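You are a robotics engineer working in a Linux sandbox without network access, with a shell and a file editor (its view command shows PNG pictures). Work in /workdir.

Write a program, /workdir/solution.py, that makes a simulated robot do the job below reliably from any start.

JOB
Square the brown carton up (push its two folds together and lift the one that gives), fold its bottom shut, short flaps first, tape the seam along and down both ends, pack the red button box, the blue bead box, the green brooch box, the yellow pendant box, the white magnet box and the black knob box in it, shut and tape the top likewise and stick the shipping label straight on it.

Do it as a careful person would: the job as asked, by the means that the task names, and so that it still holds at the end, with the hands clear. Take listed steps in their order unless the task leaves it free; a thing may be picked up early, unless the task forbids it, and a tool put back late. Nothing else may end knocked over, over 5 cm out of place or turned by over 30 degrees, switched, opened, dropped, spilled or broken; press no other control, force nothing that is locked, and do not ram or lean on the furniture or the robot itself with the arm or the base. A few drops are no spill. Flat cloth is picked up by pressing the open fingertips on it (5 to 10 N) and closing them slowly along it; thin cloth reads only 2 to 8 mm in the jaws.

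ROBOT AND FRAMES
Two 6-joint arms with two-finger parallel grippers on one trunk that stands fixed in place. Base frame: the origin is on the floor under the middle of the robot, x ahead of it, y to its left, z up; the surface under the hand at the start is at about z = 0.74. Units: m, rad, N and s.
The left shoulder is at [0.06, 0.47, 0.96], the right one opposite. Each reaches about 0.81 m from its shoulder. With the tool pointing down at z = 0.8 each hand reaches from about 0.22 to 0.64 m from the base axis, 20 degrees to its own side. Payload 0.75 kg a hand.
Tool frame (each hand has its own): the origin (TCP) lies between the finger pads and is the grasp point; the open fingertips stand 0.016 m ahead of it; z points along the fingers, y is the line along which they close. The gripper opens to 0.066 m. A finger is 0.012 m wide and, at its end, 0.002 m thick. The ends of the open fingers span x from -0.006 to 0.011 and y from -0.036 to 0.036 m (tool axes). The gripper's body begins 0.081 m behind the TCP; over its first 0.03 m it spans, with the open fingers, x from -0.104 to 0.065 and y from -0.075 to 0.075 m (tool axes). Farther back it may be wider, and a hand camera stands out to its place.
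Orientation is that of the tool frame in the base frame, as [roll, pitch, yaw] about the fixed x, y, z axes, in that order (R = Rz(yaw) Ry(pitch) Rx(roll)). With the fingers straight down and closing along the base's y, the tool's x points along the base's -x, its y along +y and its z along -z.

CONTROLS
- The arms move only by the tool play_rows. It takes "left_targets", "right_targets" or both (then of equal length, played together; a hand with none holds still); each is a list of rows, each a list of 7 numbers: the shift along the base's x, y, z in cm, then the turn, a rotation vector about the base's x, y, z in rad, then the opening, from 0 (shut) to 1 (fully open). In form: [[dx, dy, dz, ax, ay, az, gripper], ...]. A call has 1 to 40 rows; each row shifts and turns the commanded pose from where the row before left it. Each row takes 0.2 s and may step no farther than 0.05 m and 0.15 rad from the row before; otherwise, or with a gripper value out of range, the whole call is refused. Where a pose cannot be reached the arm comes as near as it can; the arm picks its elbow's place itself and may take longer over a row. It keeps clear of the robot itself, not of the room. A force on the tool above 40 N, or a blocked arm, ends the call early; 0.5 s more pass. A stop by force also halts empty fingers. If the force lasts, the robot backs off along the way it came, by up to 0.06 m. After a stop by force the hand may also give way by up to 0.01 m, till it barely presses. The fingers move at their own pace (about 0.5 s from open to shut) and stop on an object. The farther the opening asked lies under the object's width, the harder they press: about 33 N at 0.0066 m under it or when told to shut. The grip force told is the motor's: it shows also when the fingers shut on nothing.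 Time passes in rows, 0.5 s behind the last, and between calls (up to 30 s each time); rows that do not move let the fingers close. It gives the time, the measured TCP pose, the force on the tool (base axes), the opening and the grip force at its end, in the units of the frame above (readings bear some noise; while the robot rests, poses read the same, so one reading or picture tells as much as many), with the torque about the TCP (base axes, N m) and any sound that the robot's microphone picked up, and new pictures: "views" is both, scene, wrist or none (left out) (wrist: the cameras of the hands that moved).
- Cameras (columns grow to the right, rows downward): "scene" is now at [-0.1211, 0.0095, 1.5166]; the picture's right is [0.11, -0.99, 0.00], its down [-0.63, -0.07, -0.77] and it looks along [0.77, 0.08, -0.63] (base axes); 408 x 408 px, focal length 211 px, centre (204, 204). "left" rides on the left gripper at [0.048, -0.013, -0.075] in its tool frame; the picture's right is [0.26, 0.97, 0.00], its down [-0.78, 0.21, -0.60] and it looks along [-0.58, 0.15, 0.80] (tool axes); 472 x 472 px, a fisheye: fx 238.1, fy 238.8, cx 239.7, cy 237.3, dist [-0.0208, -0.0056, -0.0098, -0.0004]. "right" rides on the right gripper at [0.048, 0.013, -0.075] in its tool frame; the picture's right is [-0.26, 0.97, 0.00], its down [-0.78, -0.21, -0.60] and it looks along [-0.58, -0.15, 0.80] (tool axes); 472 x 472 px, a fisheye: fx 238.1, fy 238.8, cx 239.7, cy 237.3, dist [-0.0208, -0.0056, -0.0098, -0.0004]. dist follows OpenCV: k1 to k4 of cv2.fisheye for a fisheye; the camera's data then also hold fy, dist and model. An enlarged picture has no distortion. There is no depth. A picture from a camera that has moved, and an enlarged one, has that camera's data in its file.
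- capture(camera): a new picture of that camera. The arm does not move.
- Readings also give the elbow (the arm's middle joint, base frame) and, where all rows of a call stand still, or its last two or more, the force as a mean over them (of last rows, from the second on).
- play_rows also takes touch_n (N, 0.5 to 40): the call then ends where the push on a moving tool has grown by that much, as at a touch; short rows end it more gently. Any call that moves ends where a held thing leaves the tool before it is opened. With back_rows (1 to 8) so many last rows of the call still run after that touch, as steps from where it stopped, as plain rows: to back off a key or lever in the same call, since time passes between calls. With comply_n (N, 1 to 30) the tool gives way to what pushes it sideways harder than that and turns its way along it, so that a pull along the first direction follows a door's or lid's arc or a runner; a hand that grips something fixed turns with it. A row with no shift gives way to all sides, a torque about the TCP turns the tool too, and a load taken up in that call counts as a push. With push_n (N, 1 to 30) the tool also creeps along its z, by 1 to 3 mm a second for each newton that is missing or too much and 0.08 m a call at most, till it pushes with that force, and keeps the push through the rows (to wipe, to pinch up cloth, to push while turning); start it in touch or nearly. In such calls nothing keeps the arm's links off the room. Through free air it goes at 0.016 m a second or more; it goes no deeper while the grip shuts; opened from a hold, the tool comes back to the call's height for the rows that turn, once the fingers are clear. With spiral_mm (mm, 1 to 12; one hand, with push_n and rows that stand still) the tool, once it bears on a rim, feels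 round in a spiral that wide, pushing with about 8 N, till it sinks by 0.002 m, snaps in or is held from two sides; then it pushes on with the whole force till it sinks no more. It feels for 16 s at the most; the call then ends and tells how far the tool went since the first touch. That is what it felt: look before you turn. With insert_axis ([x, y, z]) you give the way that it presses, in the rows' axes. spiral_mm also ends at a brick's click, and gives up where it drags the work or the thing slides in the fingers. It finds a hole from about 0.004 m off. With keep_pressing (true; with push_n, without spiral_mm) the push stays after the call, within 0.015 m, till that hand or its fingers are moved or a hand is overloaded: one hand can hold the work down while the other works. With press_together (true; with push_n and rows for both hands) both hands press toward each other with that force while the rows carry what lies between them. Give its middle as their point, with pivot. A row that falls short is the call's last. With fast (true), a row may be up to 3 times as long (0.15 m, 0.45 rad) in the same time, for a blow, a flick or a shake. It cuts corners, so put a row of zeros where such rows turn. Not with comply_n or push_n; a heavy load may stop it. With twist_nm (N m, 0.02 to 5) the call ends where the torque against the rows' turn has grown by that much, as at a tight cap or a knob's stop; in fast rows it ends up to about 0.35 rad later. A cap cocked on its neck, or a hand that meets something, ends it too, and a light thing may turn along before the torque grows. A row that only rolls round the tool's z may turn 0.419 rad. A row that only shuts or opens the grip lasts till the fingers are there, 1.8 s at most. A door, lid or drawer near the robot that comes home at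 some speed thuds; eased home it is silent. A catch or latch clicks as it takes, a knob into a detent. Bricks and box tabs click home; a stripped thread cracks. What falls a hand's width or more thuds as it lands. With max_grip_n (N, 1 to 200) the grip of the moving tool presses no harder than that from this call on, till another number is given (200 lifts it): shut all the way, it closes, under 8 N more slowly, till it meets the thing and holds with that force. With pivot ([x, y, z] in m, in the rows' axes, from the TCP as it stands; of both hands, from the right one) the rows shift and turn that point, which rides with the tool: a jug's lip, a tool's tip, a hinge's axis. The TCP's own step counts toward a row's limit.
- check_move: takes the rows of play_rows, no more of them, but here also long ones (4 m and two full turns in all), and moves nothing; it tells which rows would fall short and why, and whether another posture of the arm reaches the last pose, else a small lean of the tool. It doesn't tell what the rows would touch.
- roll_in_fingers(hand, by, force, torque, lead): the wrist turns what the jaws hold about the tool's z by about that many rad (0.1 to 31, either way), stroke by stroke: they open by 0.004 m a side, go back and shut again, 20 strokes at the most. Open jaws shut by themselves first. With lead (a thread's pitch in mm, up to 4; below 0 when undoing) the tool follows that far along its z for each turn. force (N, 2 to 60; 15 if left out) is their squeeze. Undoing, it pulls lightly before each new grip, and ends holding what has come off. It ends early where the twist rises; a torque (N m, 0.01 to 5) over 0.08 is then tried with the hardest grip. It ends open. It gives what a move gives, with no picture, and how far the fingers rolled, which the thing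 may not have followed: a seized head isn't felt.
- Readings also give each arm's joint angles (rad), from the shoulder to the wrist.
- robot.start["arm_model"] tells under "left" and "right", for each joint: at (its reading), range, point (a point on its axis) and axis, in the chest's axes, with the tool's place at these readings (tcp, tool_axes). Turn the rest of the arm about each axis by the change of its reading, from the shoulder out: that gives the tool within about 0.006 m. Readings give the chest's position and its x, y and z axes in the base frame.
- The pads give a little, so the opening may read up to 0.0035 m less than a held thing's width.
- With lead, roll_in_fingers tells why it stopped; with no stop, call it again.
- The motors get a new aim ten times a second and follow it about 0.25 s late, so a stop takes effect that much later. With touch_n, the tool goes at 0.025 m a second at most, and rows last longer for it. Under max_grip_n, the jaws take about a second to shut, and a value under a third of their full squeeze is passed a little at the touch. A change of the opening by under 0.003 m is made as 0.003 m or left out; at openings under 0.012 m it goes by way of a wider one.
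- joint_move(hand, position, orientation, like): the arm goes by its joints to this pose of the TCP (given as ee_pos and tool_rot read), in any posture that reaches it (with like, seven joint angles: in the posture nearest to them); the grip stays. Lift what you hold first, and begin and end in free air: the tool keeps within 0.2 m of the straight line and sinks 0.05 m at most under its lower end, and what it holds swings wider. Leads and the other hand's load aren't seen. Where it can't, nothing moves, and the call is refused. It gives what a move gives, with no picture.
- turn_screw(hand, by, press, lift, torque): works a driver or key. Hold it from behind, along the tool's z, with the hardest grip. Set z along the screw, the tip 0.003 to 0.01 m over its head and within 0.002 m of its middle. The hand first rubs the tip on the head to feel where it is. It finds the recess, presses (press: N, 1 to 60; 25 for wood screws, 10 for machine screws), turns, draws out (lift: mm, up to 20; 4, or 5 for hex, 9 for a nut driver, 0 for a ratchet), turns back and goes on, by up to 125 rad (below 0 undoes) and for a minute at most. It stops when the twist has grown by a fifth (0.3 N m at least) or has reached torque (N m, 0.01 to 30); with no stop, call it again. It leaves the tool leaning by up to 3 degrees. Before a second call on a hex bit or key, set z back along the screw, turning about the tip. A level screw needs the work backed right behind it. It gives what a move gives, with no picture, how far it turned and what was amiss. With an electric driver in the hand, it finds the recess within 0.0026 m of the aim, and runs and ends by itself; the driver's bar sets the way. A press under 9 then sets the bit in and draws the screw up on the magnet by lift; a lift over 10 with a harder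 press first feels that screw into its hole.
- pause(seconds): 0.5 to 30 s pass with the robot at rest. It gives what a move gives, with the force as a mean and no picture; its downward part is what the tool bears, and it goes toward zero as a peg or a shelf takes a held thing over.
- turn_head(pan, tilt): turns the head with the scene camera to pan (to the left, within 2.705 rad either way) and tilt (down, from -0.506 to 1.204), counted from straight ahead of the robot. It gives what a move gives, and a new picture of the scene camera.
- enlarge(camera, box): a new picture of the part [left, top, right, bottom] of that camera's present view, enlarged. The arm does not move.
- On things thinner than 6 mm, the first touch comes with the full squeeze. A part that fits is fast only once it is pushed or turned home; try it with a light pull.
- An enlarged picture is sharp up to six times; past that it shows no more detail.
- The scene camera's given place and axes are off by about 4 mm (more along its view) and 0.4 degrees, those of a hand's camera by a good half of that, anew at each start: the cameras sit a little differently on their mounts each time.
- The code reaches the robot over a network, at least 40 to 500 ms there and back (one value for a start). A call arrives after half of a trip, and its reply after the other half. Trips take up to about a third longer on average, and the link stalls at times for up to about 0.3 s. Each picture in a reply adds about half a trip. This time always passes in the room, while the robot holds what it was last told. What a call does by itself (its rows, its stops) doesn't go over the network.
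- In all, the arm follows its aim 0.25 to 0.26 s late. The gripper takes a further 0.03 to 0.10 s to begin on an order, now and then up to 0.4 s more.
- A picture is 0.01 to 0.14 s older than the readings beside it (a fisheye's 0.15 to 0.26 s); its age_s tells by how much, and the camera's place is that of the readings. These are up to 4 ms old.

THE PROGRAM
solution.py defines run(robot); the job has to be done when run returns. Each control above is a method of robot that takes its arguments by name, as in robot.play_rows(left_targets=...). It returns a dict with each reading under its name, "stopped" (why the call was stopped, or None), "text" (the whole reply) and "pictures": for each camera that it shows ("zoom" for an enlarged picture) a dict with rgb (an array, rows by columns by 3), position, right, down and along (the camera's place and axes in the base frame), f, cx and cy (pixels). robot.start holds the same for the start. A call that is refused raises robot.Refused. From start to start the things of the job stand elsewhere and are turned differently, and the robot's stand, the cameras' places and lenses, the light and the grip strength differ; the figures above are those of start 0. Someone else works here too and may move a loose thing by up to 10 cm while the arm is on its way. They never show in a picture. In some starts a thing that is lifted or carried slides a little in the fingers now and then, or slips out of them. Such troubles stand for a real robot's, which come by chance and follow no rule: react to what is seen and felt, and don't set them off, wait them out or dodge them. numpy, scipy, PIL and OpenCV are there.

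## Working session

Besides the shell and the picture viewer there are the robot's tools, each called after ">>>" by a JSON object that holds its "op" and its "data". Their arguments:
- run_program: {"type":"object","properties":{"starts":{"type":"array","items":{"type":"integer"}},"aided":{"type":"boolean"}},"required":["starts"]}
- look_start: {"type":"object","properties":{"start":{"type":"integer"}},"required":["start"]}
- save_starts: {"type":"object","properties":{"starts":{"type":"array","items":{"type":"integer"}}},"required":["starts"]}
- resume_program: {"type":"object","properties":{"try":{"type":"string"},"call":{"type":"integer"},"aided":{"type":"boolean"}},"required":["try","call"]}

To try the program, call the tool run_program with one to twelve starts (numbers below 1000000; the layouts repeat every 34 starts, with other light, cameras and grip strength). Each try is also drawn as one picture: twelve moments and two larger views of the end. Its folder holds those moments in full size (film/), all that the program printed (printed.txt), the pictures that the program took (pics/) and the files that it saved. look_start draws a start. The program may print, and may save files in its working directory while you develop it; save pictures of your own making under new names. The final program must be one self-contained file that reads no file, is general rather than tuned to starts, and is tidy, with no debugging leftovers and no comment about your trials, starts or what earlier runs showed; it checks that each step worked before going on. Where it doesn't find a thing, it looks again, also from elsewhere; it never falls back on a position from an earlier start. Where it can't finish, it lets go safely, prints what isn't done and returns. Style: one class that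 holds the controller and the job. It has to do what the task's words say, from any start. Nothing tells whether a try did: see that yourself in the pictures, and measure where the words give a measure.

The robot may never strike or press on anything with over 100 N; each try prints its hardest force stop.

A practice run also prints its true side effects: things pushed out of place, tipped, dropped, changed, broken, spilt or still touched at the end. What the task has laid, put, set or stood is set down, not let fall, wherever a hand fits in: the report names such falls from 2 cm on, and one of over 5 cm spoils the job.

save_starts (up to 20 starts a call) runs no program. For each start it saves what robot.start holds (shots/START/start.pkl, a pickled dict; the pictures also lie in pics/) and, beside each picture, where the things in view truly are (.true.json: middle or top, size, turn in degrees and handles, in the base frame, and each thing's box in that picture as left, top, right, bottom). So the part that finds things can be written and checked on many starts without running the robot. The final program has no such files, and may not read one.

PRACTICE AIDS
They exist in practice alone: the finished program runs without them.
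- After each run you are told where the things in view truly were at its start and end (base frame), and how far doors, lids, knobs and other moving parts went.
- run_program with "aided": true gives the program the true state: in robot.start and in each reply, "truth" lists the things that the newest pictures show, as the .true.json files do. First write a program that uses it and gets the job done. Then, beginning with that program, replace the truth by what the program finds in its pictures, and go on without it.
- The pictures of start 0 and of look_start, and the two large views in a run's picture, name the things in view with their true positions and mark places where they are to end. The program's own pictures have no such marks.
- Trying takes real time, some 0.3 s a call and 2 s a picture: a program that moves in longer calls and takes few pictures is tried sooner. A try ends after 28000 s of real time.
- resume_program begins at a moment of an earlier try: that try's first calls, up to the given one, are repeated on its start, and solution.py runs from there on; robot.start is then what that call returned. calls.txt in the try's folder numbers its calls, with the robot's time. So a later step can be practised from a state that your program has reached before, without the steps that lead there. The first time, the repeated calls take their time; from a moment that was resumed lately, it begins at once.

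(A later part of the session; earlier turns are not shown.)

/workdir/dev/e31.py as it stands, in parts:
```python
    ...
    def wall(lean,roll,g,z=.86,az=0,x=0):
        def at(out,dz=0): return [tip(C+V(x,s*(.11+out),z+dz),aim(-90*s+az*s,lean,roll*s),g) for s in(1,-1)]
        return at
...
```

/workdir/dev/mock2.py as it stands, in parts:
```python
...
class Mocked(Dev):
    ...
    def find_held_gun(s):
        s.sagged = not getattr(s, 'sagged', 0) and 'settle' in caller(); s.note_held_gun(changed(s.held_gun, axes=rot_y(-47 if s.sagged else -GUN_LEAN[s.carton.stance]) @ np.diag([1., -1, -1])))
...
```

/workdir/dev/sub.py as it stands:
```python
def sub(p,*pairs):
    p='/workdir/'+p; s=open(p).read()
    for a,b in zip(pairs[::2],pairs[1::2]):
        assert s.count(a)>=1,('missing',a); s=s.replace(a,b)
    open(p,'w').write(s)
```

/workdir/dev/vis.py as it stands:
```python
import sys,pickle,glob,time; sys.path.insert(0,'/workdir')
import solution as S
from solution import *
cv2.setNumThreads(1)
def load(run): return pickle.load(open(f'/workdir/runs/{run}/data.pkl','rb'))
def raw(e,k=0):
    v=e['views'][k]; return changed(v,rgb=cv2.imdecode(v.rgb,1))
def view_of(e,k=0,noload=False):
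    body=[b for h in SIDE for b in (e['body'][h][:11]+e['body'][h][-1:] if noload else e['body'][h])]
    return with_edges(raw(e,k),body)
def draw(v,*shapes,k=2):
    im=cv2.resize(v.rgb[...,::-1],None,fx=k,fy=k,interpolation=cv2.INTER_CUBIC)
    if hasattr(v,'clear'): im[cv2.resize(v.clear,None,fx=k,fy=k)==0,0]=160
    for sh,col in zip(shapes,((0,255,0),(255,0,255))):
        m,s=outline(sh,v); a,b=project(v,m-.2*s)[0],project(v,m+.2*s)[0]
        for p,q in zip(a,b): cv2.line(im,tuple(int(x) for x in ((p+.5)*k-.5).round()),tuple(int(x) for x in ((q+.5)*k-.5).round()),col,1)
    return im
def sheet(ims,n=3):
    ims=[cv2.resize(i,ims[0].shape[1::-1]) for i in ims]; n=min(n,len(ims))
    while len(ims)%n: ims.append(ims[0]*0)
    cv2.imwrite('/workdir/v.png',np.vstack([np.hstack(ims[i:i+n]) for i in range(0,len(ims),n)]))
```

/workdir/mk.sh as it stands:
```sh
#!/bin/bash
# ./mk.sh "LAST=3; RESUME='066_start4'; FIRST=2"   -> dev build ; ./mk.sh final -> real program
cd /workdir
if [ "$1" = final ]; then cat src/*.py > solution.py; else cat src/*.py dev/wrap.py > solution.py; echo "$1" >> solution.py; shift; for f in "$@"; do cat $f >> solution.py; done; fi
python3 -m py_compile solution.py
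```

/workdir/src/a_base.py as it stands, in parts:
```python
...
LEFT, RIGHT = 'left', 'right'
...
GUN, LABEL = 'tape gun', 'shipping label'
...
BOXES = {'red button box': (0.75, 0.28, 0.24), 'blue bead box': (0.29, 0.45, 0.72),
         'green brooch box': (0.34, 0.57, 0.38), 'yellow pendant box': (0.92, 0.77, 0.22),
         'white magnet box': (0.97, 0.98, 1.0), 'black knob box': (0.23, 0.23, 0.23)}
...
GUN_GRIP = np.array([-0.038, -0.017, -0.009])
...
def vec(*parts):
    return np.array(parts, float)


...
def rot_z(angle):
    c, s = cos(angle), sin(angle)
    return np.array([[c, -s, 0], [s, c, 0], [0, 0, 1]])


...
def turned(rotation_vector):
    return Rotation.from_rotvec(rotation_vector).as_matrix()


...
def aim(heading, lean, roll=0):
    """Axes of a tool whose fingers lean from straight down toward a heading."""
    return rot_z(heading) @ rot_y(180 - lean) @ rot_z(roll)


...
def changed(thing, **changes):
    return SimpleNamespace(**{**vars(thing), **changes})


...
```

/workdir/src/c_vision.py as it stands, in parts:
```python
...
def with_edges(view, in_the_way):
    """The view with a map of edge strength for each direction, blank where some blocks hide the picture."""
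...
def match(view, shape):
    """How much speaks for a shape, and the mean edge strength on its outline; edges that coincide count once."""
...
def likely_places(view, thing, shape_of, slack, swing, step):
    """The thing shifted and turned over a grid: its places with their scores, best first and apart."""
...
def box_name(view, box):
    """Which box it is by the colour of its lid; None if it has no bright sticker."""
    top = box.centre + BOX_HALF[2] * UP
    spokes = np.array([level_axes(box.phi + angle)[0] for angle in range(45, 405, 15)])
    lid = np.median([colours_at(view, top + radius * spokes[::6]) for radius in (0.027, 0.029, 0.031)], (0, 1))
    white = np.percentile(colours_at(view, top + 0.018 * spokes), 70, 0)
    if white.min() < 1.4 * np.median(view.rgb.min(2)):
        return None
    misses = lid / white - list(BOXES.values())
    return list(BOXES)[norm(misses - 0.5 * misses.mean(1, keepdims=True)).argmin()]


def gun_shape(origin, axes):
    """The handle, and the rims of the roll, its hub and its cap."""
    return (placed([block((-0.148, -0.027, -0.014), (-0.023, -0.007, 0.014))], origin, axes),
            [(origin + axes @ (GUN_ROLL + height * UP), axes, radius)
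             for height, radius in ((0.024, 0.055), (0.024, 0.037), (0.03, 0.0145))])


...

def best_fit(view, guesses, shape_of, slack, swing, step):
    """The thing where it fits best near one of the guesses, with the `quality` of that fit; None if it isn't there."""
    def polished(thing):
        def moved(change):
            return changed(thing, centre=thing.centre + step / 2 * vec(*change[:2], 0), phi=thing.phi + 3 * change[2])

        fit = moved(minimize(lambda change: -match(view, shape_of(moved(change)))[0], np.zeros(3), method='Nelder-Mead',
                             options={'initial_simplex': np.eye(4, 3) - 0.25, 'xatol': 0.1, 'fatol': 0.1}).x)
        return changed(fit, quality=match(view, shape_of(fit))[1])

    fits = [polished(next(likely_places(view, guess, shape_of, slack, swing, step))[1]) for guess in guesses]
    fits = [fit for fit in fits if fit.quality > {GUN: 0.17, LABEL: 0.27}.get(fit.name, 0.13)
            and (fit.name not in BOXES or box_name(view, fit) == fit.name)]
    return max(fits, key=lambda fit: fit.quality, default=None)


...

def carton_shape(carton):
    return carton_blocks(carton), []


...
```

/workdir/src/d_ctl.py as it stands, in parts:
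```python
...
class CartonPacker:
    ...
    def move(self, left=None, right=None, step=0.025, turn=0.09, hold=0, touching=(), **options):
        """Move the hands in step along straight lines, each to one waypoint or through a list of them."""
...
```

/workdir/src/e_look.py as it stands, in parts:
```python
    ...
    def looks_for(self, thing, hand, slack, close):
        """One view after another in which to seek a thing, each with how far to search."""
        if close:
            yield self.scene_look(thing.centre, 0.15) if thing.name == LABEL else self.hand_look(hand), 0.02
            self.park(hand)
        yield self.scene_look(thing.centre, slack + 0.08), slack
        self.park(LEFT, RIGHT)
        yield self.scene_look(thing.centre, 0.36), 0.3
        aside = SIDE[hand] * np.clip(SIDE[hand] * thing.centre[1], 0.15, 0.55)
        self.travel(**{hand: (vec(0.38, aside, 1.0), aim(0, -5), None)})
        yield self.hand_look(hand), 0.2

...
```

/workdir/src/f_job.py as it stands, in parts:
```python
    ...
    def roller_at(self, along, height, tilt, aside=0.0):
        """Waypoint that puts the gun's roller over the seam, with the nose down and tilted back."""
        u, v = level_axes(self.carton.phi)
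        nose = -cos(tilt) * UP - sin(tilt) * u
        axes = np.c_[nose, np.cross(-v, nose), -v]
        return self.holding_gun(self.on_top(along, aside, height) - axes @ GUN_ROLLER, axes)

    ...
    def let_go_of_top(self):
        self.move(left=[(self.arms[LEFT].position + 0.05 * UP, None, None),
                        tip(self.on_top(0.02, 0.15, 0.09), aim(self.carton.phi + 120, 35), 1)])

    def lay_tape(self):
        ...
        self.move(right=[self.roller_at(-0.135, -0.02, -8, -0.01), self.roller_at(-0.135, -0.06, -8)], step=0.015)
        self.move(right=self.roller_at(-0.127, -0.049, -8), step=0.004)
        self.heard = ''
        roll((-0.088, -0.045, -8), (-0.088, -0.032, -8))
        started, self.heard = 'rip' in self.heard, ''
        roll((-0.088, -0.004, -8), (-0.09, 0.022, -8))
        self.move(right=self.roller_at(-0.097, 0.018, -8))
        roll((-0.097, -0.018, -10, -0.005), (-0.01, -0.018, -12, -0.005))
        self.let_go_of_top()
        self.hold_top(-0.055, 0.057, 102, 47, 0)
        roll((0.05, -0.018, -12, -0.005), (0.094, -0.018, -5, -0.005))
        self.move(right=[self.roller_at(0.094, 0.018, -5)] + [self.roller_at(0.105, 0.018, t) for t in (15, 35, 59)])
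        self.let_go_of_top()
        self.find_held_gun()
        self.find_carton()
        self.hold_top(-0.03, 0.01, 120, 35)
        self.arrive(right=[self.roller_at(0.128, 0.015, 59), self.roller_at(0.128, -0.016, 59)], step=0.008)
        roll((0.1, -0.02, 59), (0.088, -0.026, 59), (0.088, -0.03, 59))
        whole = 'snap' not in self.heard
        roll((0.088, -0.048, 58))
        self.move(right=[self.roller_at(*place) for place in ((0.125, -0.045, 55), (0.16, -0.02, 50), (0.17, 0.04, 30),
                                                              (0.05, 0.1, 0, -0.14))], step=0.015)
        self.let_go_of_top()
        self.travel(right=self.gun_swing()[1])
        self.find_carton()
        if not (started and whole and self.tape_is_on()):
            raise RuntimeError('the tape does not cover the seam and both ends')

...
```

View /workdir/v.png

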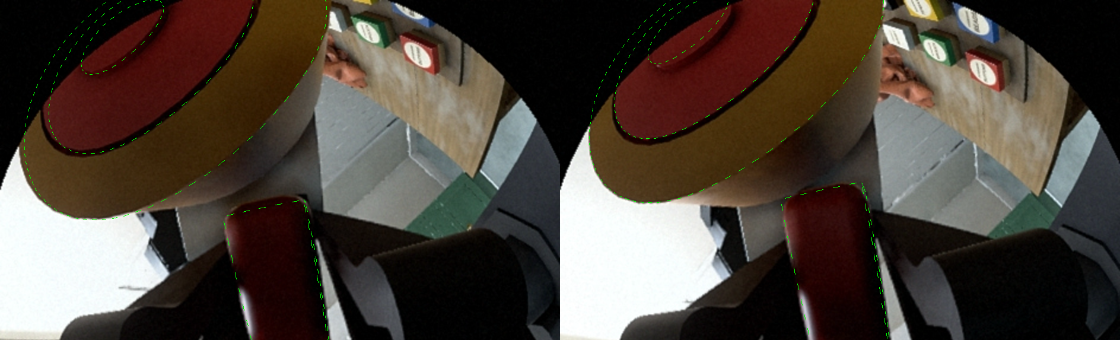

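```bash
cd /workdir && python3 - <<'E'
import sys,re; sys.path.insert(0,'dev')
from sub import sub
s=open('src/c_vision.py').read()
c=s.index('def best_fit'); d=s.index('def carton_shape')
s=s[:c]+'''def good_fits(view, guesses, shape_of, slack, swing, step):
    """The thing where it fits best near each of the guesses, with the `quality` of that fit; best first."""
    def polished(thing):
        def moved(change):
            return changed(thing, centre=thing.centre + step / 2 * vec(*change[:2], 0), phi=thing.phi + 3 * change[2])

        fit = moved(minimize(lambda change: -match(view, shape_of(moved(change)))[0], np.zeros(3), method='Nelder-Mead',
                             options={'initial_simplex': np.eye(4, 3) - 0.25, 'xatol': 0.1, 'fatol': 0.1}).x)
        return changed(fit, quality=match(view, shape_of(fit))[1])

    fits = [polished(next(likely_places(view, guess, shape_of, slack, swing, step))[1]) for guess in guesses]
    return sorted((fit for fit in fits if fit.quality > {GUN: 0.16, LABEL: 0.27}.get(fit.name, 0.13)),
                  key=lambda fit: -fit.quality)


def fit_loose(view, thing, slack):
    """A box, the gun or the label within so much of where it is expected, or None."""
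    if slack < 0.03:
        return next(iter(good_fits(view, [thing], loose_shape, slack, 15, 0.002)), None)
    places = islice(likely_places(view, thing, loose_shape, slack, 45, 0.005), 12 if thing.name in BOXES else 4)
    fits = good_fits(view, [place for _, place in places], loose_shape, 0.009, 15, 0.002)
    return next((fit for fit in fits if fit.name not in BOXES or box_name(view, fit) == fit.name), None)


def fit_held_gun(view, position, tool):
    """The gun's origin and axes in the frame of the hand, or None.

    The gun can slide and tilt between the jaws; its weight may also twist it a little for the time being."""
    def frame(gun, twist):
        axes = rot_z(gun.phi) @ jaws
        return gun.centre - axes @ (vec(0.013, 0, 0.024) + rot_z(twist) @ GUN_GRIP - GUN_GRIP), axes @ rot_z(twist)

    jaws = turned(vec(np.pi / 2, 0, 0))
    view = changed(view, position=(view.position - position) @ tool @ jaws, axes=(tool @ jaws).T @ view.axes)
    guesses = [SimpleNamespace(name=GUN, centre=rot_z(tilt) @ vec(0.053, -0.033, 0.017), phi=tilt, twist=twist)
               for tilt, twist in product((22, 34, 46), (0, -3))]
    for fit in good_fits(view, guesses, lambda gun: gun_shape(*frame(gun, gun.twist)), 0.018, 6, 0.002):
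        origin, axes = frame(fit, 0)
        return SimpleNamespace(origin=jaws @ origin, axes=jaws @ axes)
    return None


'''+s[d:]
open('src/c_vision.py','w').write(s)
sub('src/c_vision.py','if white.min() < 1.4 * np.median(view.rgb.min(2)):','if white.min() < min(1.3 * np.median(view.rgb.min(2)), 200):','misses - 0.5 * misses','misses - 0.8 * misses')
sub('src/e_look.py','(vec(0.38, aside, 1.0), aim(0, -5), None)','(vec(0.4, aside, 1.0), aim(0, 10), None)')
sub('src/f_job.py','''        self.move(right=[self.roller_at(*place) for place in ((0.125, -0.045, 55), (0.16, -0.02, 50), (0.17, 0.04, 30),
                                                              (0.05, 0.1, 0, -0.14))], step=0.015)
''','''        self.move(right=[self.roller_at(*place) for place in (
            (0.115, -0.048, 58), (0.135, -0.046, 58, -0.02), (0.145, -0.035, 52, -0.09), (0.135, 0.04, 30, -0.13),
            (0.05, 0.1, 0, -0.15))], step=0.015)
''','(0.094, -0.018, -5, -0.005)','(0.092, -0.018, -5, -0.005)','self.roller_at(0.094, 0.018, -5)','self.roller_at(0.092, 0.018, -5)',
'''        self.let_go_of_top()
        self.find_held_gun()
''','''        self.let_go_of_top()
        with suppress(RuntimeError):
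            self.find_held_gun()
''')
E
./mk.sh "LAST=99"; cd dev; cat > t1.py <<'E'
from vis import *
from multiprocessing import Pool
g=S.good_fits
def one(r):
    o=[]
    def gf(*a): f=g(*a); o.append(f'{f[0].phi:.0f}/{f[0].twist}/q{100*f[0].quality:.0f}' if f else 'NONE'); return f
    S.good_fits=gf; t=time.time()
    for e in load(r):
        if e['kind']=='held':
            fit_held_gun(with_edges(raw(e,-1),[]),*e['poses'][RIGHT])
            if e['truth']: o[-1]+=f"(t{e['truth'].beta:.0f})"
    return r+' '+' '.join(o)+f' {(time.time()-t)/len(o):.1f}s'
print('\n'.join(Pool(2).map(one,'083_start18 083_start1 083_start0 075_start0 075_start13 072_start4'.split(),1)))
E
timeout 300 python3 t1.py; cd ..; sed -i 's/r>.54:/r>.525:/' dev/mock2.py; timeout 250 python3 dev/mock2.py 0 2 | grep -v "park\|settle\|_gun"
```

```text
083_start18 20/0/q31 21/0/q30 22/-3/q28 26/0/q29 24/-3/q29 32/0/q27 26/-3/q23 32/0/q29 33/0/q28 35/0/q27 1.8s
083_start1 34/0/q31 33/0/q30 25/0/q33 25/0/q33 31/0/q26 48/0/q27 35/0/q30 35/0/q29 38/0/q28 1.8s
083_start0 47/0/q26 26/0/q31 28/0/q28 31/0/q26 1.8s
075_start0 33/0/q28(t33) 29/0/q31(t28) 27/0/q31(t28) 27/0/q28(t27) 49/0/q27(t49) 36/0/q29(t36) 35/0/q30(t36) 1.8s
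075_start13 30/0/q29(t28) 28/0/q29(t28) 29/0/q29(t29) 31/0/q28(t32) 30/0/q29(t31) 36/0/q27(t34) 1.8s
072_start4 30/0/q30(t32) 31/0/q29(t32) 31/0/q29(t32) 34/0/q28(t33) 1.8s
0 689 s 350 calls 82 pics; 2 692 s 350 calls 82 pics; 
lay_tape:1384/roll q5 right 2:0.130 0:0.159 (2)
hold_top:1354/push arms 2:0.012 0:0.012 (2)
lay_tape:1385/move q5 right 2:0.180 0:0.214 (2)
lay_tape:1385/move -laden r 0:-0.526 (1)
lay_tape:1391/arrive -laden r 0:-0.539 (1)
lay_tape:1392/roll -laden r 0:-0.536 (1)
lay_tape:1395/move -laden r 0:-0.530 (1)
pick_box:1469/approach travel left 2:0.010 (1)
```

```bash
cd /workdir && sed -i 's/(0.115, -0.048, 58), (0.135, -0.046, 58, -0.02)/(0.11, -0.048, 57), (0.133, -0.046, 56, -0.03)/' src/f_job.py && ./mk.sh "LAST=99"
```

```text
(no output)
```

>>> {"op": "run_program", "data": {"starts": [0,2,3,5,7,8,9,10,11,12], "aided": true}}

```text
start 0: the program ran to its end; ended at 1002 s after 475 calls; force stops 0; side effects: none; picture: runs/084_start0/film.png
truly, at the start (base frame, m): red button box middle [0.393, 0.474, 0.769], turned -82.0 degrees; brown carton inside top [0.462, 0.195, 0.818], turned -105.0 degrees; blue bead box middle [0.402, 0.381, 0.769], turned -89.0 degrees; green brooch box middle [0.483, 0.483, 0.769], turned -84.0 degrees; yellow pendant box middle [0.492, 0.389, 0.769], turned -82.0 degrees; white magnet box middle [0.572, 0.491, 0.769], turned -89.0 degrees; black knob box middle [0.581, 0.398, 0.769], turned -84.0 degrees; shipping label middle [0.493, -0.32, 0.827], turned -87.0 degrees; brown carton back bottom flap middle [0.381, 0.062, 0.751], turned to 0.0 degrees (shut 90.0, open 0.0); brown carton back wall middle [0.464, 0.039, 0.751], turned to 178.0 degrees (shut 90.0, open 0.0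); brown carton front bottom flap middle [0.419, 0.206, 0.742], turned to 0.0 degrees (shut 90.0, open 0.0); brown carton left bottom flap middle [0.431, 0.234, 0.748], turned to 0.0 degrees (shut 90.0, open 0.0); order board middle [0.487, 0.436, 0.746], turned -85.0 degrees; brown carton back top flap middle [0.548, 0.017, 0.751], turned to 0.0 degrees (shut 90.0, open 0.0); brown carton left wall middle [0.511, 0.213, 0.748], turned to 2.0 degrees (shut 90.0, open 0.0); red tape gun middle [0.49, -0.173, 0.781], turned 3.0 degrees
truly, at the end (base frame, m): brown carton middle [0.451, 0.093, 0.79], turned -28.0 degrees; black knob box middle [0.396, -0.014, 0.76], turned -118.0 degrees; shipping label middle [0.407, -0.007, 0.84], turned -123.0 degrees; label feeder middle [0.519, -0.319, 0.789], turned -87.0 degrees; red tape gun middle [0.494, -0.176, 0.781], turned 4.0 degrees; brown carton front top flap middle [0.433, 0.06, 0.838], turned to 90.2 degrees (shut 90.0, open 0.0); brown carton left top flap middle [0.355, 0.058, 0.834], turned to 90.0 degrees (shut 90.0, open 0.0); tape board middle [0.495, -0.248, 0.746], turned -87.0 degrees; brown carton back top flap middle [0.398, -0.009, 0.838], turned to 90.3 degrees (shut 90.0, open 0.0); brown carton back wall middle [0.38, -0.043, 0.79], turned to 90.8 degrees (shut 90.0, open 0.0); brown carton left wall middle [0.321, 0.075, 0.79], turned to 89.2 degrees (shut 90.0, open 0.0); brown carton right top flap middle [0.476, -0.007, 0.834], turned to 90.0 degrees (shut 90.0, open 0.0); order board middle [0.487, 0.436, 0.746], turned -85.0 degrees; brown carton right wall middle [0.509, -0.025, 0.79], turned to 89.2 degrees (shut 90.0, open 0.0)
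truly, parts that move: brown carton back bottom flap turns from 90 (shut) to 0 (open) degrees: 0 at the start, -1.6 to 90.3 on the way, 90 at the end; brown carton back wall turns from 90 (shut) to 0 (open) degrees: 178 at the start, 45 to 178 on the way, 90.8 at the end; brown carton front bottom flap turns from 90 (shut) to 0 (open) degrees: 0 at the start, -1.5 to 90.3 on the way, 90 at the end; brown carton left bottom flap turns from 90 (shut) to 0 (open) degrees: 0 at the start, 0 to 108.6 on the way, 89.7 at the end; brown carton back top flap turns from 90 (shut) to 0 (open) degrees: 0 at the start, -73 to 90.3 on the way, 90.3 at the end; brown carton left wall turns from 90 (shut) to 0 (open) degrees: 2 at the start, 2 to 135 on the way, 89.2 at the end; brown carton left top flap turns from 90 (shut) to 0 (open) degrees: 0 at the start, -0.1 to 103.8 on the way, 90 at the end; brown carton front top flap turns from 90 (shut) to 0 (open) degrees: 0 at the start, -67.4 to 90.3 on the way, 90.2 at the end
t809 STOP lay_tape:1377/roll stopped in row 3 (right hand): the arm was blocked; the commanded pose is now the measured one
t809 RETRY stopped in row 3 (right hand): the arm was blocked; the commanded pose is now the measured ['lay_tape:1377', 'roll:1366']
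t1000 END upr [416  25] phi152 th91 f[90 90 90 90] tilt[0 1 1] age0 real 1732

start 2: the program ran to its end; ended at 315 s after 166 calls; force stops 0; side effects: none; picture: runs/084_start2/film.png
truly, at the start (base frame, m): brown carton middle [0.409, 0.036, 0.742], turned -67.0 degrees; red button box middle [0.307, 0.333, 0.769], turned -86.0 degrees; brown carton inside top [0.37, 0.019, 0.818], turned -67.0 degrees; blue bead box middle [0.308, 0.239, 0.769], turned -93.0 degrees; green brooch box middle [0.397, 0.334, 0.769], turned -88.0 degrees; yellow pendant box middle [0.398, 0.24, 0.769], turned -86.0 degrees; white magnet box middle [0.487, 0.336, 0.769], turned -93.0 degrees; black knob box middle [0.488, 0.242, 0.769], turned -88.0 degrees; shipping label middle [0.413, -0.471, 0.827], turned -87.0 degrees; brown carton left bottom flap middle [0.321, 0.031, 0.748], turned to 0.0 degrees (shut 90.0, open 0.0); brown carton front bottom flap middle [0.33, 0.002, 0.742], turned to 0.0 degrees (shut 90.0, open 0.0); brown carton left wall middle [0.397, 0.064, 0.748], turned to 2.0 degrees (shut 90.0, open 0.0); brown carton back bottom flap middle [0.389, -0.136, 0.751], turned to 0.0 degrees (shut 90.0, open 0.0); brown carton back wall middle [0.468, -0.101, 0.751], turned to 178.0 degrees (shut 90.0, open 0.0); brown carton left top flap middle [0.472, 0.097, 0.748], turned to 0.0 degrees (shut 90.0, open 0.0); brown carton front top flap middle [0.488, 0.07, 0.742], turned to 0.0 degrees (shut 90.0, open 0.0)
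truly, at the end (base frame, m): brown carton middle [0.276, 0.028, 0.864], turned -105.0 degrees; red button box middle [0.307, 0.333, 0.769], turned -86.0 degrees; blue bead box middle [0.308, 0.239, 0.769], turned -93.0 degrees; green brooch box middle [0.397, 0.334, 0.769], turned -88.0 degrees; yellow pendant box middle [0.398, 0.24, 0.769], turned -86.0 degrees; white magnet box middle [0.487, 0.336, 0.769], turned -93.0 degrees; black knob box middle [0.488, 0.242, 0.769], turned -88.0 degrees; shipping label middle [0.413, -0.471, 0.827], turned -87.0 degrees; brown carton right bottom flap middle [0.332, -0.058, 0.912], turned to 84.3 degrees (shut 90.0, open 0.0); brown carton right wall middle [0.322, -0.095, 0.864], turned to 90.4 degrees (shut 90.0, open 0.0); brown carton left wall middle [0.379, 0.111, 0.864], turned to 90.4 degrees (shut 90.0, open 0.0); brown carton left bottom flap middle [0.369, 0.074, 0.911], turned to 85.7 degrees (shut 90.0, open 0.0); brown carton back bottom flap middle [0.404, -0.006, 0.944], turned to 33.1 degrees (shut 90.0, open 0.0); red tape gun middle [0.408, -0.324, 0.781], turned 3.0 degrees; order board middle [0.398, 0.287, 0.746], turned -89.0 degrees; brown carton back wall middle [0.424, -0.012, 0.864], turned to 89.6 degrees (shut 90.0, open 0.0)
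truly, parts that move: brown carton left bottom flap turns from 90 (shut) to 0 (open) degrees: 0 at the start, 0 to 103 on the way, 85.7 at the end; brown carton front bottom flap turns from 90 (shut) to 0 (open) degrees: 0 at the start, -0.2 to 50.2 on the way, 24.8 at the end; brown carton left wall turns from 90 (shut) to 0 (open) degrees: 2 at the start, 2 to 135 on the way, 90.4 at the end; brown carton back bottom flap turns from 90 (shut) to 0 (open) degrees: 0 at the start, -1.7 to 70.6 on the way, 33.1 at the end; brown carton back wall turns from 90 (shut) to 0 (open) degrees: 178 at the start, 45 to 178 on the way, 89.6 at the end; brown carton left top flap turns from 90 (shut) to 0 (open) degrees: 0 at the start, 0 to 0 on the way, 0 at the end; brown carton front top flap turns from 90 (shut) to 0 (open) degrees: 0 at the start, -0.2 to 0 on the way, -0.2 at the end; brown carton back top flap turns from 90 (shut) to 0 (open) degrees: 0 at the start, 0 to 0.1 on the way, 0.1 at the end
t260 RETRY a hand cannot reach its place ['shut_end:1254', 'shift_carton:1238']
t270 RETRY a hand cannot reach its place ['shut_end:1254', 'shift_carton:1238']
t293 RETRY a hand cannot reach its place ['shut_end:1254', 'shift_carton:1238']
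t316 FAILED 5 RuntimeError('a hand cannot reach its place') ['shut_end:1254', 'shift_carton:1238', 'approach_carton:986', 'travel:848'] inv [350   8] phi75 th90 f[24 86 33 84] tilt[1 1 1] age23

start 3: the program ran to its end; ended at 380 s after 178 calls; force stops 1, the hardest at 55 N; side effects: none; picture: runs/084_start3/film.png
truly, at the start (base frame, m): brown carton middle [0.422, 0.026, 0.742], turned -87.0 degrees; red button box middle [0.349, 0.339, 0.769], turned -90.0 degrees; brown carton inside top [0.38, 0.024, 0.818], turned -87.0 degrees; blue bead box middle [0.345, 0.245, 0.769], turned -97.0 degrees; green brooch box middle [0.439, 0.334, 0.769], turned -92.0 degrees; yellow pendant box middle [0.434, 0.24, 0.769], turned -90.0 degrees; white magnet box middle [0.529, 0.329, 0.769], turned -97.0 degrees; black knob box middle [0.524, 0.235, 0.769], turned -92.0 degrees; shipping label middle [0.435, -0.449, 0.827], turned -91.0 degrees; brown carton front bottom flap middle [0.336, 0.022, 0.742], turned to 0.0 degrees (shut 90.0, open 0.0); brown carton left bottom flap middle [0.338, 0.052, 0.748], turned to 0.0 degrees (shut 90.0, open 0.0); brown carton left wall middle [0.42, 0.056, 0.748], turned to 2.0 degrees (shut 90.0, open 0.0); brown carton back bottom flap middle [0.343, -0.128, 0.751], turned to 0.0 degrees (shut 90.0, open 0.0); brown carton back wall middle [0.429, -0.124, 0.751], turned to 178.0 degrees (shut 90.0, open 0.0); brown carton left top flap middle [0.503, 0.06, 0.748], turned to 0.0 degrees (shut 90.0, open 0.0); brown carton front top flap middle [0.508, 0.03, 0.742], turned to 0.0 degrees (shut 90.0, open 0.0)
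truly, at the end (base frame, m): brown carton middle [0.316, -0.002, 0.864], turned -98.0 degrees; red button box middle [0.349, 0.339, 0.769], turned -90.0 degrees; blue bead box middle [0.345, 0.245, 0.769], turned -97.0 degrees; green brooch box middle [0.439, 0.334, 0.769], turned -92.0 degrees; yellow pendant box middle [0.434, 0.24, 0.769], turned -90.0 degrees; white magnet box middle [0.529, 0.329, 0.769], turned -97.0 degrees; black knob box middle [0.524, 0.235, 0.769], turned -92.0 degrees; shipping label middle [0.435, -0.449, 0.827], turned -91.0 degrees; brown carton right bottom flap middle [0.382, -0.077, 0.91], turned to 87.7 degrees (shut 90.0, open 0.0); brown carton right wall middle [0.378, -0.115, 0.864], turned to 92.1 degrees (shut 90.0, open 0.0); brown carton left wall middle [0.407, 0.097, 0.864], turned to 92.1 degrees (shut 90.0, open 0.0); brown carton back bottom flap middle [0.44, -0.013, 0.937], turned to 50.0 degrees (shut 90.0, open 0.0); brown carton left bottom flap middle [0.403, 0.059, 0.909], turned to 88.6 degrees (shut 90.0, open 0.0); brown carton front bottom flap middle [0.329, -0.003, 0.948], turned to 20.8 degrees (shut 90.0, open 0.0); red tape gun middle [0.441, -0.302, 0.781], turned -1.0 degrees; order board middle [0.437, 0.287, 0.746], turned -93.0 degrees
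truly, parts that move: brown carton front bottom flap turns from 90 (shut) to 0 (open) degrees: 0 at the start, -2.5 to 49 on the way, 20.8 at the end; brown carton left bottom flap turns from 90 (shut) to 0 (open) degrees: 0 at the start, 0 to 104.9 on the way, 88.6 at the end; brown carton left wall turns from 90 (shut) to 0 (open) degrees: 2 at the start, 2 to 135 on the way, 92.1 at the end; brown carton back bottom flap turns from 90 (shut) to 0 (open) degrees: 0 at the start, -1.5 to 90 on the way, 50 at the end; brown carton back wall turns from 90 (shut) to 0 (open) degrees: 178 at the start, 45 to 178 on the way, 87.9 at the end; brown carton left top flap turns from 90 (shut) to 0 (open) degrees: 0 at the start, 0 to 0 on the way, 0 at the end; brown carton front top flap turns from 90 (shut) to 0 (open) degrees: 0 at the start, -0.6 to 0.2 on the way, -0.6 at the end; brown carton back top flap turns from 90 (shut) to 0 (open) degrees: 0 at the start, 0 to 1.3 on the way, 0.3 at the end
t230 RETRY the left hand missed the flap ['fold_flaps:1191', 'pinch_card:1141']
t231 STOP free_hands:1597/grip stopped in row 1 (left hand): the force on the tool passed its limit at 55 N (the readings are from after the stop); the commanded pose is now the mea
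t320 RETRY a hand cannot reach its place ['shut_end:1254', 'shift_carton:1238']
t331 RETRY a hand cannot reach its place ['shut_end:1254', 'shift_carton:1238']
t370 RETRY the left hand cannot reach [0.49 0.08 0.89] ['shut_end:1254', 'shift_carton:1239']
t380 FAILED 5 RuntimeError('the left hand cannot reach [0.49 0.08 0.89]') ['shut_end:1254', 'shift_carton:1239', 'arrive:778', 'move:762'] inv [392  -9] phi82 th92 f[21 89 50 88] tilt[1 1 1] age11

start 5: the program ran to its end; ended at 1077 s after 549 calls; force stops 0; side effects: none; picture: runs/084_start5/film.png
truly, at the start (base frame, m): brown carton middle [0.427, 0.058, 0.742], turned -77.0 degrees; red button box middle [0.347, 0.351, 0.769], turned -88.0 degrees; brown carton inside top [0.386, 0.048, 0.818], turned -77.0 degrees; blue bead box middle [0.345, 0.257, 0.769], turned -95.0 degrees; green brooch box middle [0.437, 0.349, 0.769], turned -90.0 degrees; yellow pendant box middle [0.435, 0.255, 0.769], turned -88.0 degrees; white magnet box middle [0.527, 0.347, 0.769], turned -95.0 degrees; black knob box middle [0.525, 0.253, 0.769], turned -90.0 degrees; shipping label middle [0.428, -0.473, 0.827], turned -89.0 degrees; brown carton back bottom flap middle [0.378, -0.108, 0.751], turned to 0.0 degrees (shut 90.0, open 0.0); brown carton front bottom flap middle [0.343, 0.038, 0.742], turned to 0.0 degrees (shut 90.0, open 0.0); brown carton back wall middle [0.462, -0.088, 0.751], turned to 178.0 degrees (shut 90.0, open 0.0); brown carton left bottom flap middle [0.34, 0.068, 0.748], turned to 0.0 degrees (shut 90.0, open 0.0); brown carton left wall middle [0.42, 0.088, 0.748], turned to 2.0 degrees (shut 90.0, open 0.0); brown carton back top flap middle [0.546, -0.067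, 0.751], turned to 0.0 degrees (shut 90.0, open 0.0); brown carton front top flap middle [0.511, 0.078, 0.742], turned to 0.0 degrees (shut 90.0, open 0.0)
truly, at the end (base frame, m): brown carton middle [0.454, 0.061, 0.79], turned -29.0 degrees; black knob box middle [0.403, -0.04, 0.76], turned -119.0 degrees; shipping label middle [0.406, -0.028, 0.84], turned -119.0 degrees; red tape gun middle [0.437, -0.326, 0.781], turned 1.0 degrees; brown carton back top flap middle [0.401, -0.042, 0.838], turned to 90.3 degrees (shut 90.0, open 0.0); order board middle [0.436, 0.302, 0.746], turned -91.0 degrees; brown carton back wall middle [0.383, -0.076, 0.79], turned to 91.3 degrees (shut 90.0, open 0.0); brown carton right top flap middle [0.478, -0.041, 0.834], turned to 90.0 degrees (shut 90.0, open 0.0); tape board middle [0.432, -0.401, 0.746], turned -89.0 degrees; brown carton right wall middle [0.512, -0.059, 0.79], turned to 88.7 degrees (shut 90.0, open 0.0); brown carton left top flap middle [0.359, 0.026, 0.834], turned to 90.0 degrees (shut 90.0, open 0.0); brown carton front top flap middle [0.436, 0.027, 0.838], turned to 90.2 degrees (shut 90.0, open 0.0); label feeder middle [0.454, -0.473, 0.789], turned -89.0 degrees; brown carton left wall middle [0.325, 0.044, 0.79], turned to 88.7 degrees (shut 90.0, open 0.0); orange t-shirt middle [0.659, 0.521, 0.775], its own corners (two of the hem, then the upper outer ends) [[0.579, 0.526, 0.742], [0.656, 0.545, 0.741], [0.676, 0.421, 0.741], [0.599, 0.593, 0.743]], the middle of its top edge [0.752, 0.469, 0.742], 18% lying open; carton leaflet middle [0.709, 0.073, 0.873], turned -89.0 degrees
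truly, parts that move: brown carton back bottom flap turns from 90 (shut) to 0 (open) degrees: 0 at the start, -1.6 to 90.3 on the way, 90 at the end; brown carton front bottom flap turns from 90 (shut) to 0 (open) degrees: 0 at the start, -0.4 to 90.3 on the way, 90 at the end; brown carton back wall turns from 90 (shut) to 0 (open) degrees: 178 at the start, 45 to 178 on the way, 91.3 at the end; brown carton left bottom flap turns from 90 (shut) to 0 (open) degrees: 0 at the start, 0 to 106.5 on the way, 89.7 at the end; brown carton left wall turns from 90 (shut) to 0 (open) degrees: 2 at the start, 2 to 135 on the way, 88.7 at the end; brown carton back top flap turns from 90 (shut) to 0 (open) degrees: 0 at the start, -69.4 to 90.3 on the way, 90.3 at the end; brown carton front top flap turns from 90 (shut) to 0 (open) degrees: 0 at the start, -70.9 to 90.3 on the way, 90.2 at the end; brown carton left top flap turns from 90 (shut) to 0 (open) degrees: 0 at the start, 0 to 105.6 on the way, 90 at the end
t480 RETRY the tape does not cover the seam and both ends ['lay_tape:1402']
t1076 END upr [418  -7] phi151 th91 f[90 90 90 90] tilt[1 1 1] age0 real 1929

start 7: the program ran to its end; ended at 500 s after 240 calls; force stops 0; side effects: none; picture: runs/084_start7/film.png
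truly, at the start (base frame, m): brown carton middle [0.381, 0.035, 0.742], turned -79.0 degrees; red button box middle [0.33, 0.325, 0.769], turned -87.0 degrees; brown carton inside top [0.34, 0.027, 0.818], turned -79.0 degrees; blue bead box middle [0.33, 0.231, 0.769], turned -94.0 degrees; green brooch box middle [0.42, 0.325, 0.769], turned -89.0 degrees; yellow pendant box middle [0.42, 0.231, 0.769], turned -87.0 degrees; white magnet box middle [0.51, 0.325, 0.769], turned -94.0 degrees; black knob box middle [0.51, 0.231, 0.769], turned -89.0 degrees; shipping label middle [0.449, -0.467, 0.827], turned -92.0 degrees; brown carton left wall middle [0.376, 0.065, 0.748], turned to 2.0 degrees (shut 90.0, open 0.0); brown carton left bottom flap middle [0.295, 0.049, 0.748], turned to 0.0 degrees (shut 90.0, open 0.0); brown carton front bottom flap middle [0.297, 0.019, 0.742], turned to 0.0 degrees (shut 90.0, open 0.0); brown carton back wall middle [0.41, -0.112, 0.751], turned to 178.0 degrees (shut 90.0, open 0.0); brown carton left top flap middle [0.457, 0.081, 0.748], turned to 0.0 degrees (shut 90.0, open 0.0); brown carton back bottom flap middle [0.325, -0.128, 0.751], turned to 0.0 degrees (shut 90.0, open 0.0); brown carton front top flap middle [0.466, 0.052, 0.742], turned to 0.0 degrees (shut 90.0, open 0.0)
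truly, at the end (base frame, m): brown carton middle [0.445, 0.049, 0.79], turned -92.0 degrees; red button box middle [0.407, 0.115, 0.764], turned -2.0 degrees; brown carton inside top [0.368, 0.051, 0.748], turned -92.0 degrees; blue bead box middle [0.333, 0.232, 0.769], turned -87.0 degrees; green brooch box middle [0.42, 0.325, 0.769], turned -89.0 degrees; yellow pendant box middle [0.42, 0.231, 0.769], turned -87.0 degrees; white magnet box middle [0.51, 0.325, 0.769], turned -94.0 degrees; black knob box middle [0.51, 0.231, 0.769], turned -89.0 degrees; shipping label middle [0.449, -0.467, 0.827], turned -92.0 degrees; brown carton left top flap middle [0.371, 0.157, 0.872], turned to -0.0 degrees (shut 90.0, open 0.0); brown carton right top flap middle [0.365, -0.058, 0.872], turned to -1.0 degrees (shut 90.0, open 0.0); brown carton left wall middle [0.371, 0.157, 0.79], turned to 89.1 degrees (shut 90.0, open 0.0); red tape gun middle [0.461, -0.322, 0.781], turned -3.0 degrees; order board middle [0.42, 0.278, 0.746], turned -90.0 degrees; brown carton front top flap middle [0.465, 0.048, 0.87], turned to -32.7 degrees (shut 90.0, open 0.0); brown carton right wall middle [0.365, -0.057, 0.79], turned to 89.1 degrees (shut 90.0, open 0.0)
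truly, parts that move: brown carton left wall turns from 90 (shut) to 0 (open) degrees: 2 at the start, 2 to 135 on the way, 89.1 at the end; brown carton left bottom flap turns from 90 (shut) to 0 (open) degrees: 0 at the start, 0 to 108.2 on the way, 89.9 at the end; brown carton front bottom flap turns from 90 (shut) to 0 (open) degrees: 0 at the start, 0 to 90.3 on the way, 90.2 at the end; brown carton back wall turns from 90 (shut) to 0 (open) degrees: 178 at the start, 45 to 178 on the way, 90.9 at the end; brown carton left top flap turns from 90 (shut) to 0 (open) degrees: 0 at the start, 0 to 0 on the way, -0 at the end; brown carton back bottom flap turns from 90 (shut) to 0 (open) degrees: 0 at the start, -1.7 to 90.3 on the way, 90.2 at the end; brown carton front top flap turns from 90 (shut) to 0 (open) degrees: 0 at the start, -68.2 to 1.9 on the way, -32.7 at the end; brown carton back top flap turns from 90 (shut) to 0 (open) degrees: 0 at the start, -69.1 to 1.4 on the way, -33.4 at the end
t489 STOP pick_box:1476/move stopped in row 5 (left hand): the held thing left the tool; the commanded pose is now the measured one
t489 RETRY stopped in row 5 (left hand): the held thing left the tool; the commanded pose is now the  ['<lambda>:1630', 'pack_box:1496']
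t500 FAILED 13 KeyError('blue bead box') ['<lambda>:1630', 'pack_box:1496', 'pick_box:1469'] upr [368  50] phi88 th91 f[-32   0 -33  -1] tilt[0 0 1] age0

start 8: the program ran to its end; ended at 1049 s after 478 calls; force stops 0; side effects: none; picture: runs/084_start8/film.png
truly, at the start (base frame, m): red button box middle [0.402, 0.35, 0.769], turned -89.0 degrees; brown carton inside top [0.449, 0.055, 0.818], turned -116.0 degrees; blue bead box middle [0.399, 0.256, 0.769], turned -96.0 degrees; green brooch box middle [0.492, 0.347, 0.769], turned -91.0 degrees; yellow pendant box middle [0.489, 0.253, 0.769], turned -89.0 degrees; white magnet box middle [0.581, 0.345, 0.769], turned -96.0 degrees; black knob box middle [0.579, 0.251, 0.769], turned -91.0 degrees; shipping label middle [0.5, -0.457, 0.827], turned -90.0 degrees; brown carton back bottom flap middle [0.343, -0.06, 0.751], turned to 0.0 degrees (shut 90.0, open 0.0); brown carton back wall middle [0.42, -0.098, 0.751], turned to 178.0 degrees (shut 90.0, open 0.0); brown carton front bottom flap middle [0.41, 0.075, 0.742], turned to 0.0 degrees (shut 90.0, open 0.0); brown carton left bottom flap middle [0.426, 0.1, 0.748], turned to 0.0 degrees (shut 90.0, open 0.0); brown carton left wall middle [0.5, 0.063, 0.748], turned to 2.0 degrees (shut 90.0, open 0.0); brown carton back top flap middle [0.498, -0.136, 0.751], turned to 0.0 degrees (shut 90.0, open 0.0); order board middle [0.49, 0.3, 0.746], turned -92.0 degrees; brown carton front top flap middle [0.564, -0.002, 0.742], turned to 0.0 degrees (shut 90.0, open 0.0)
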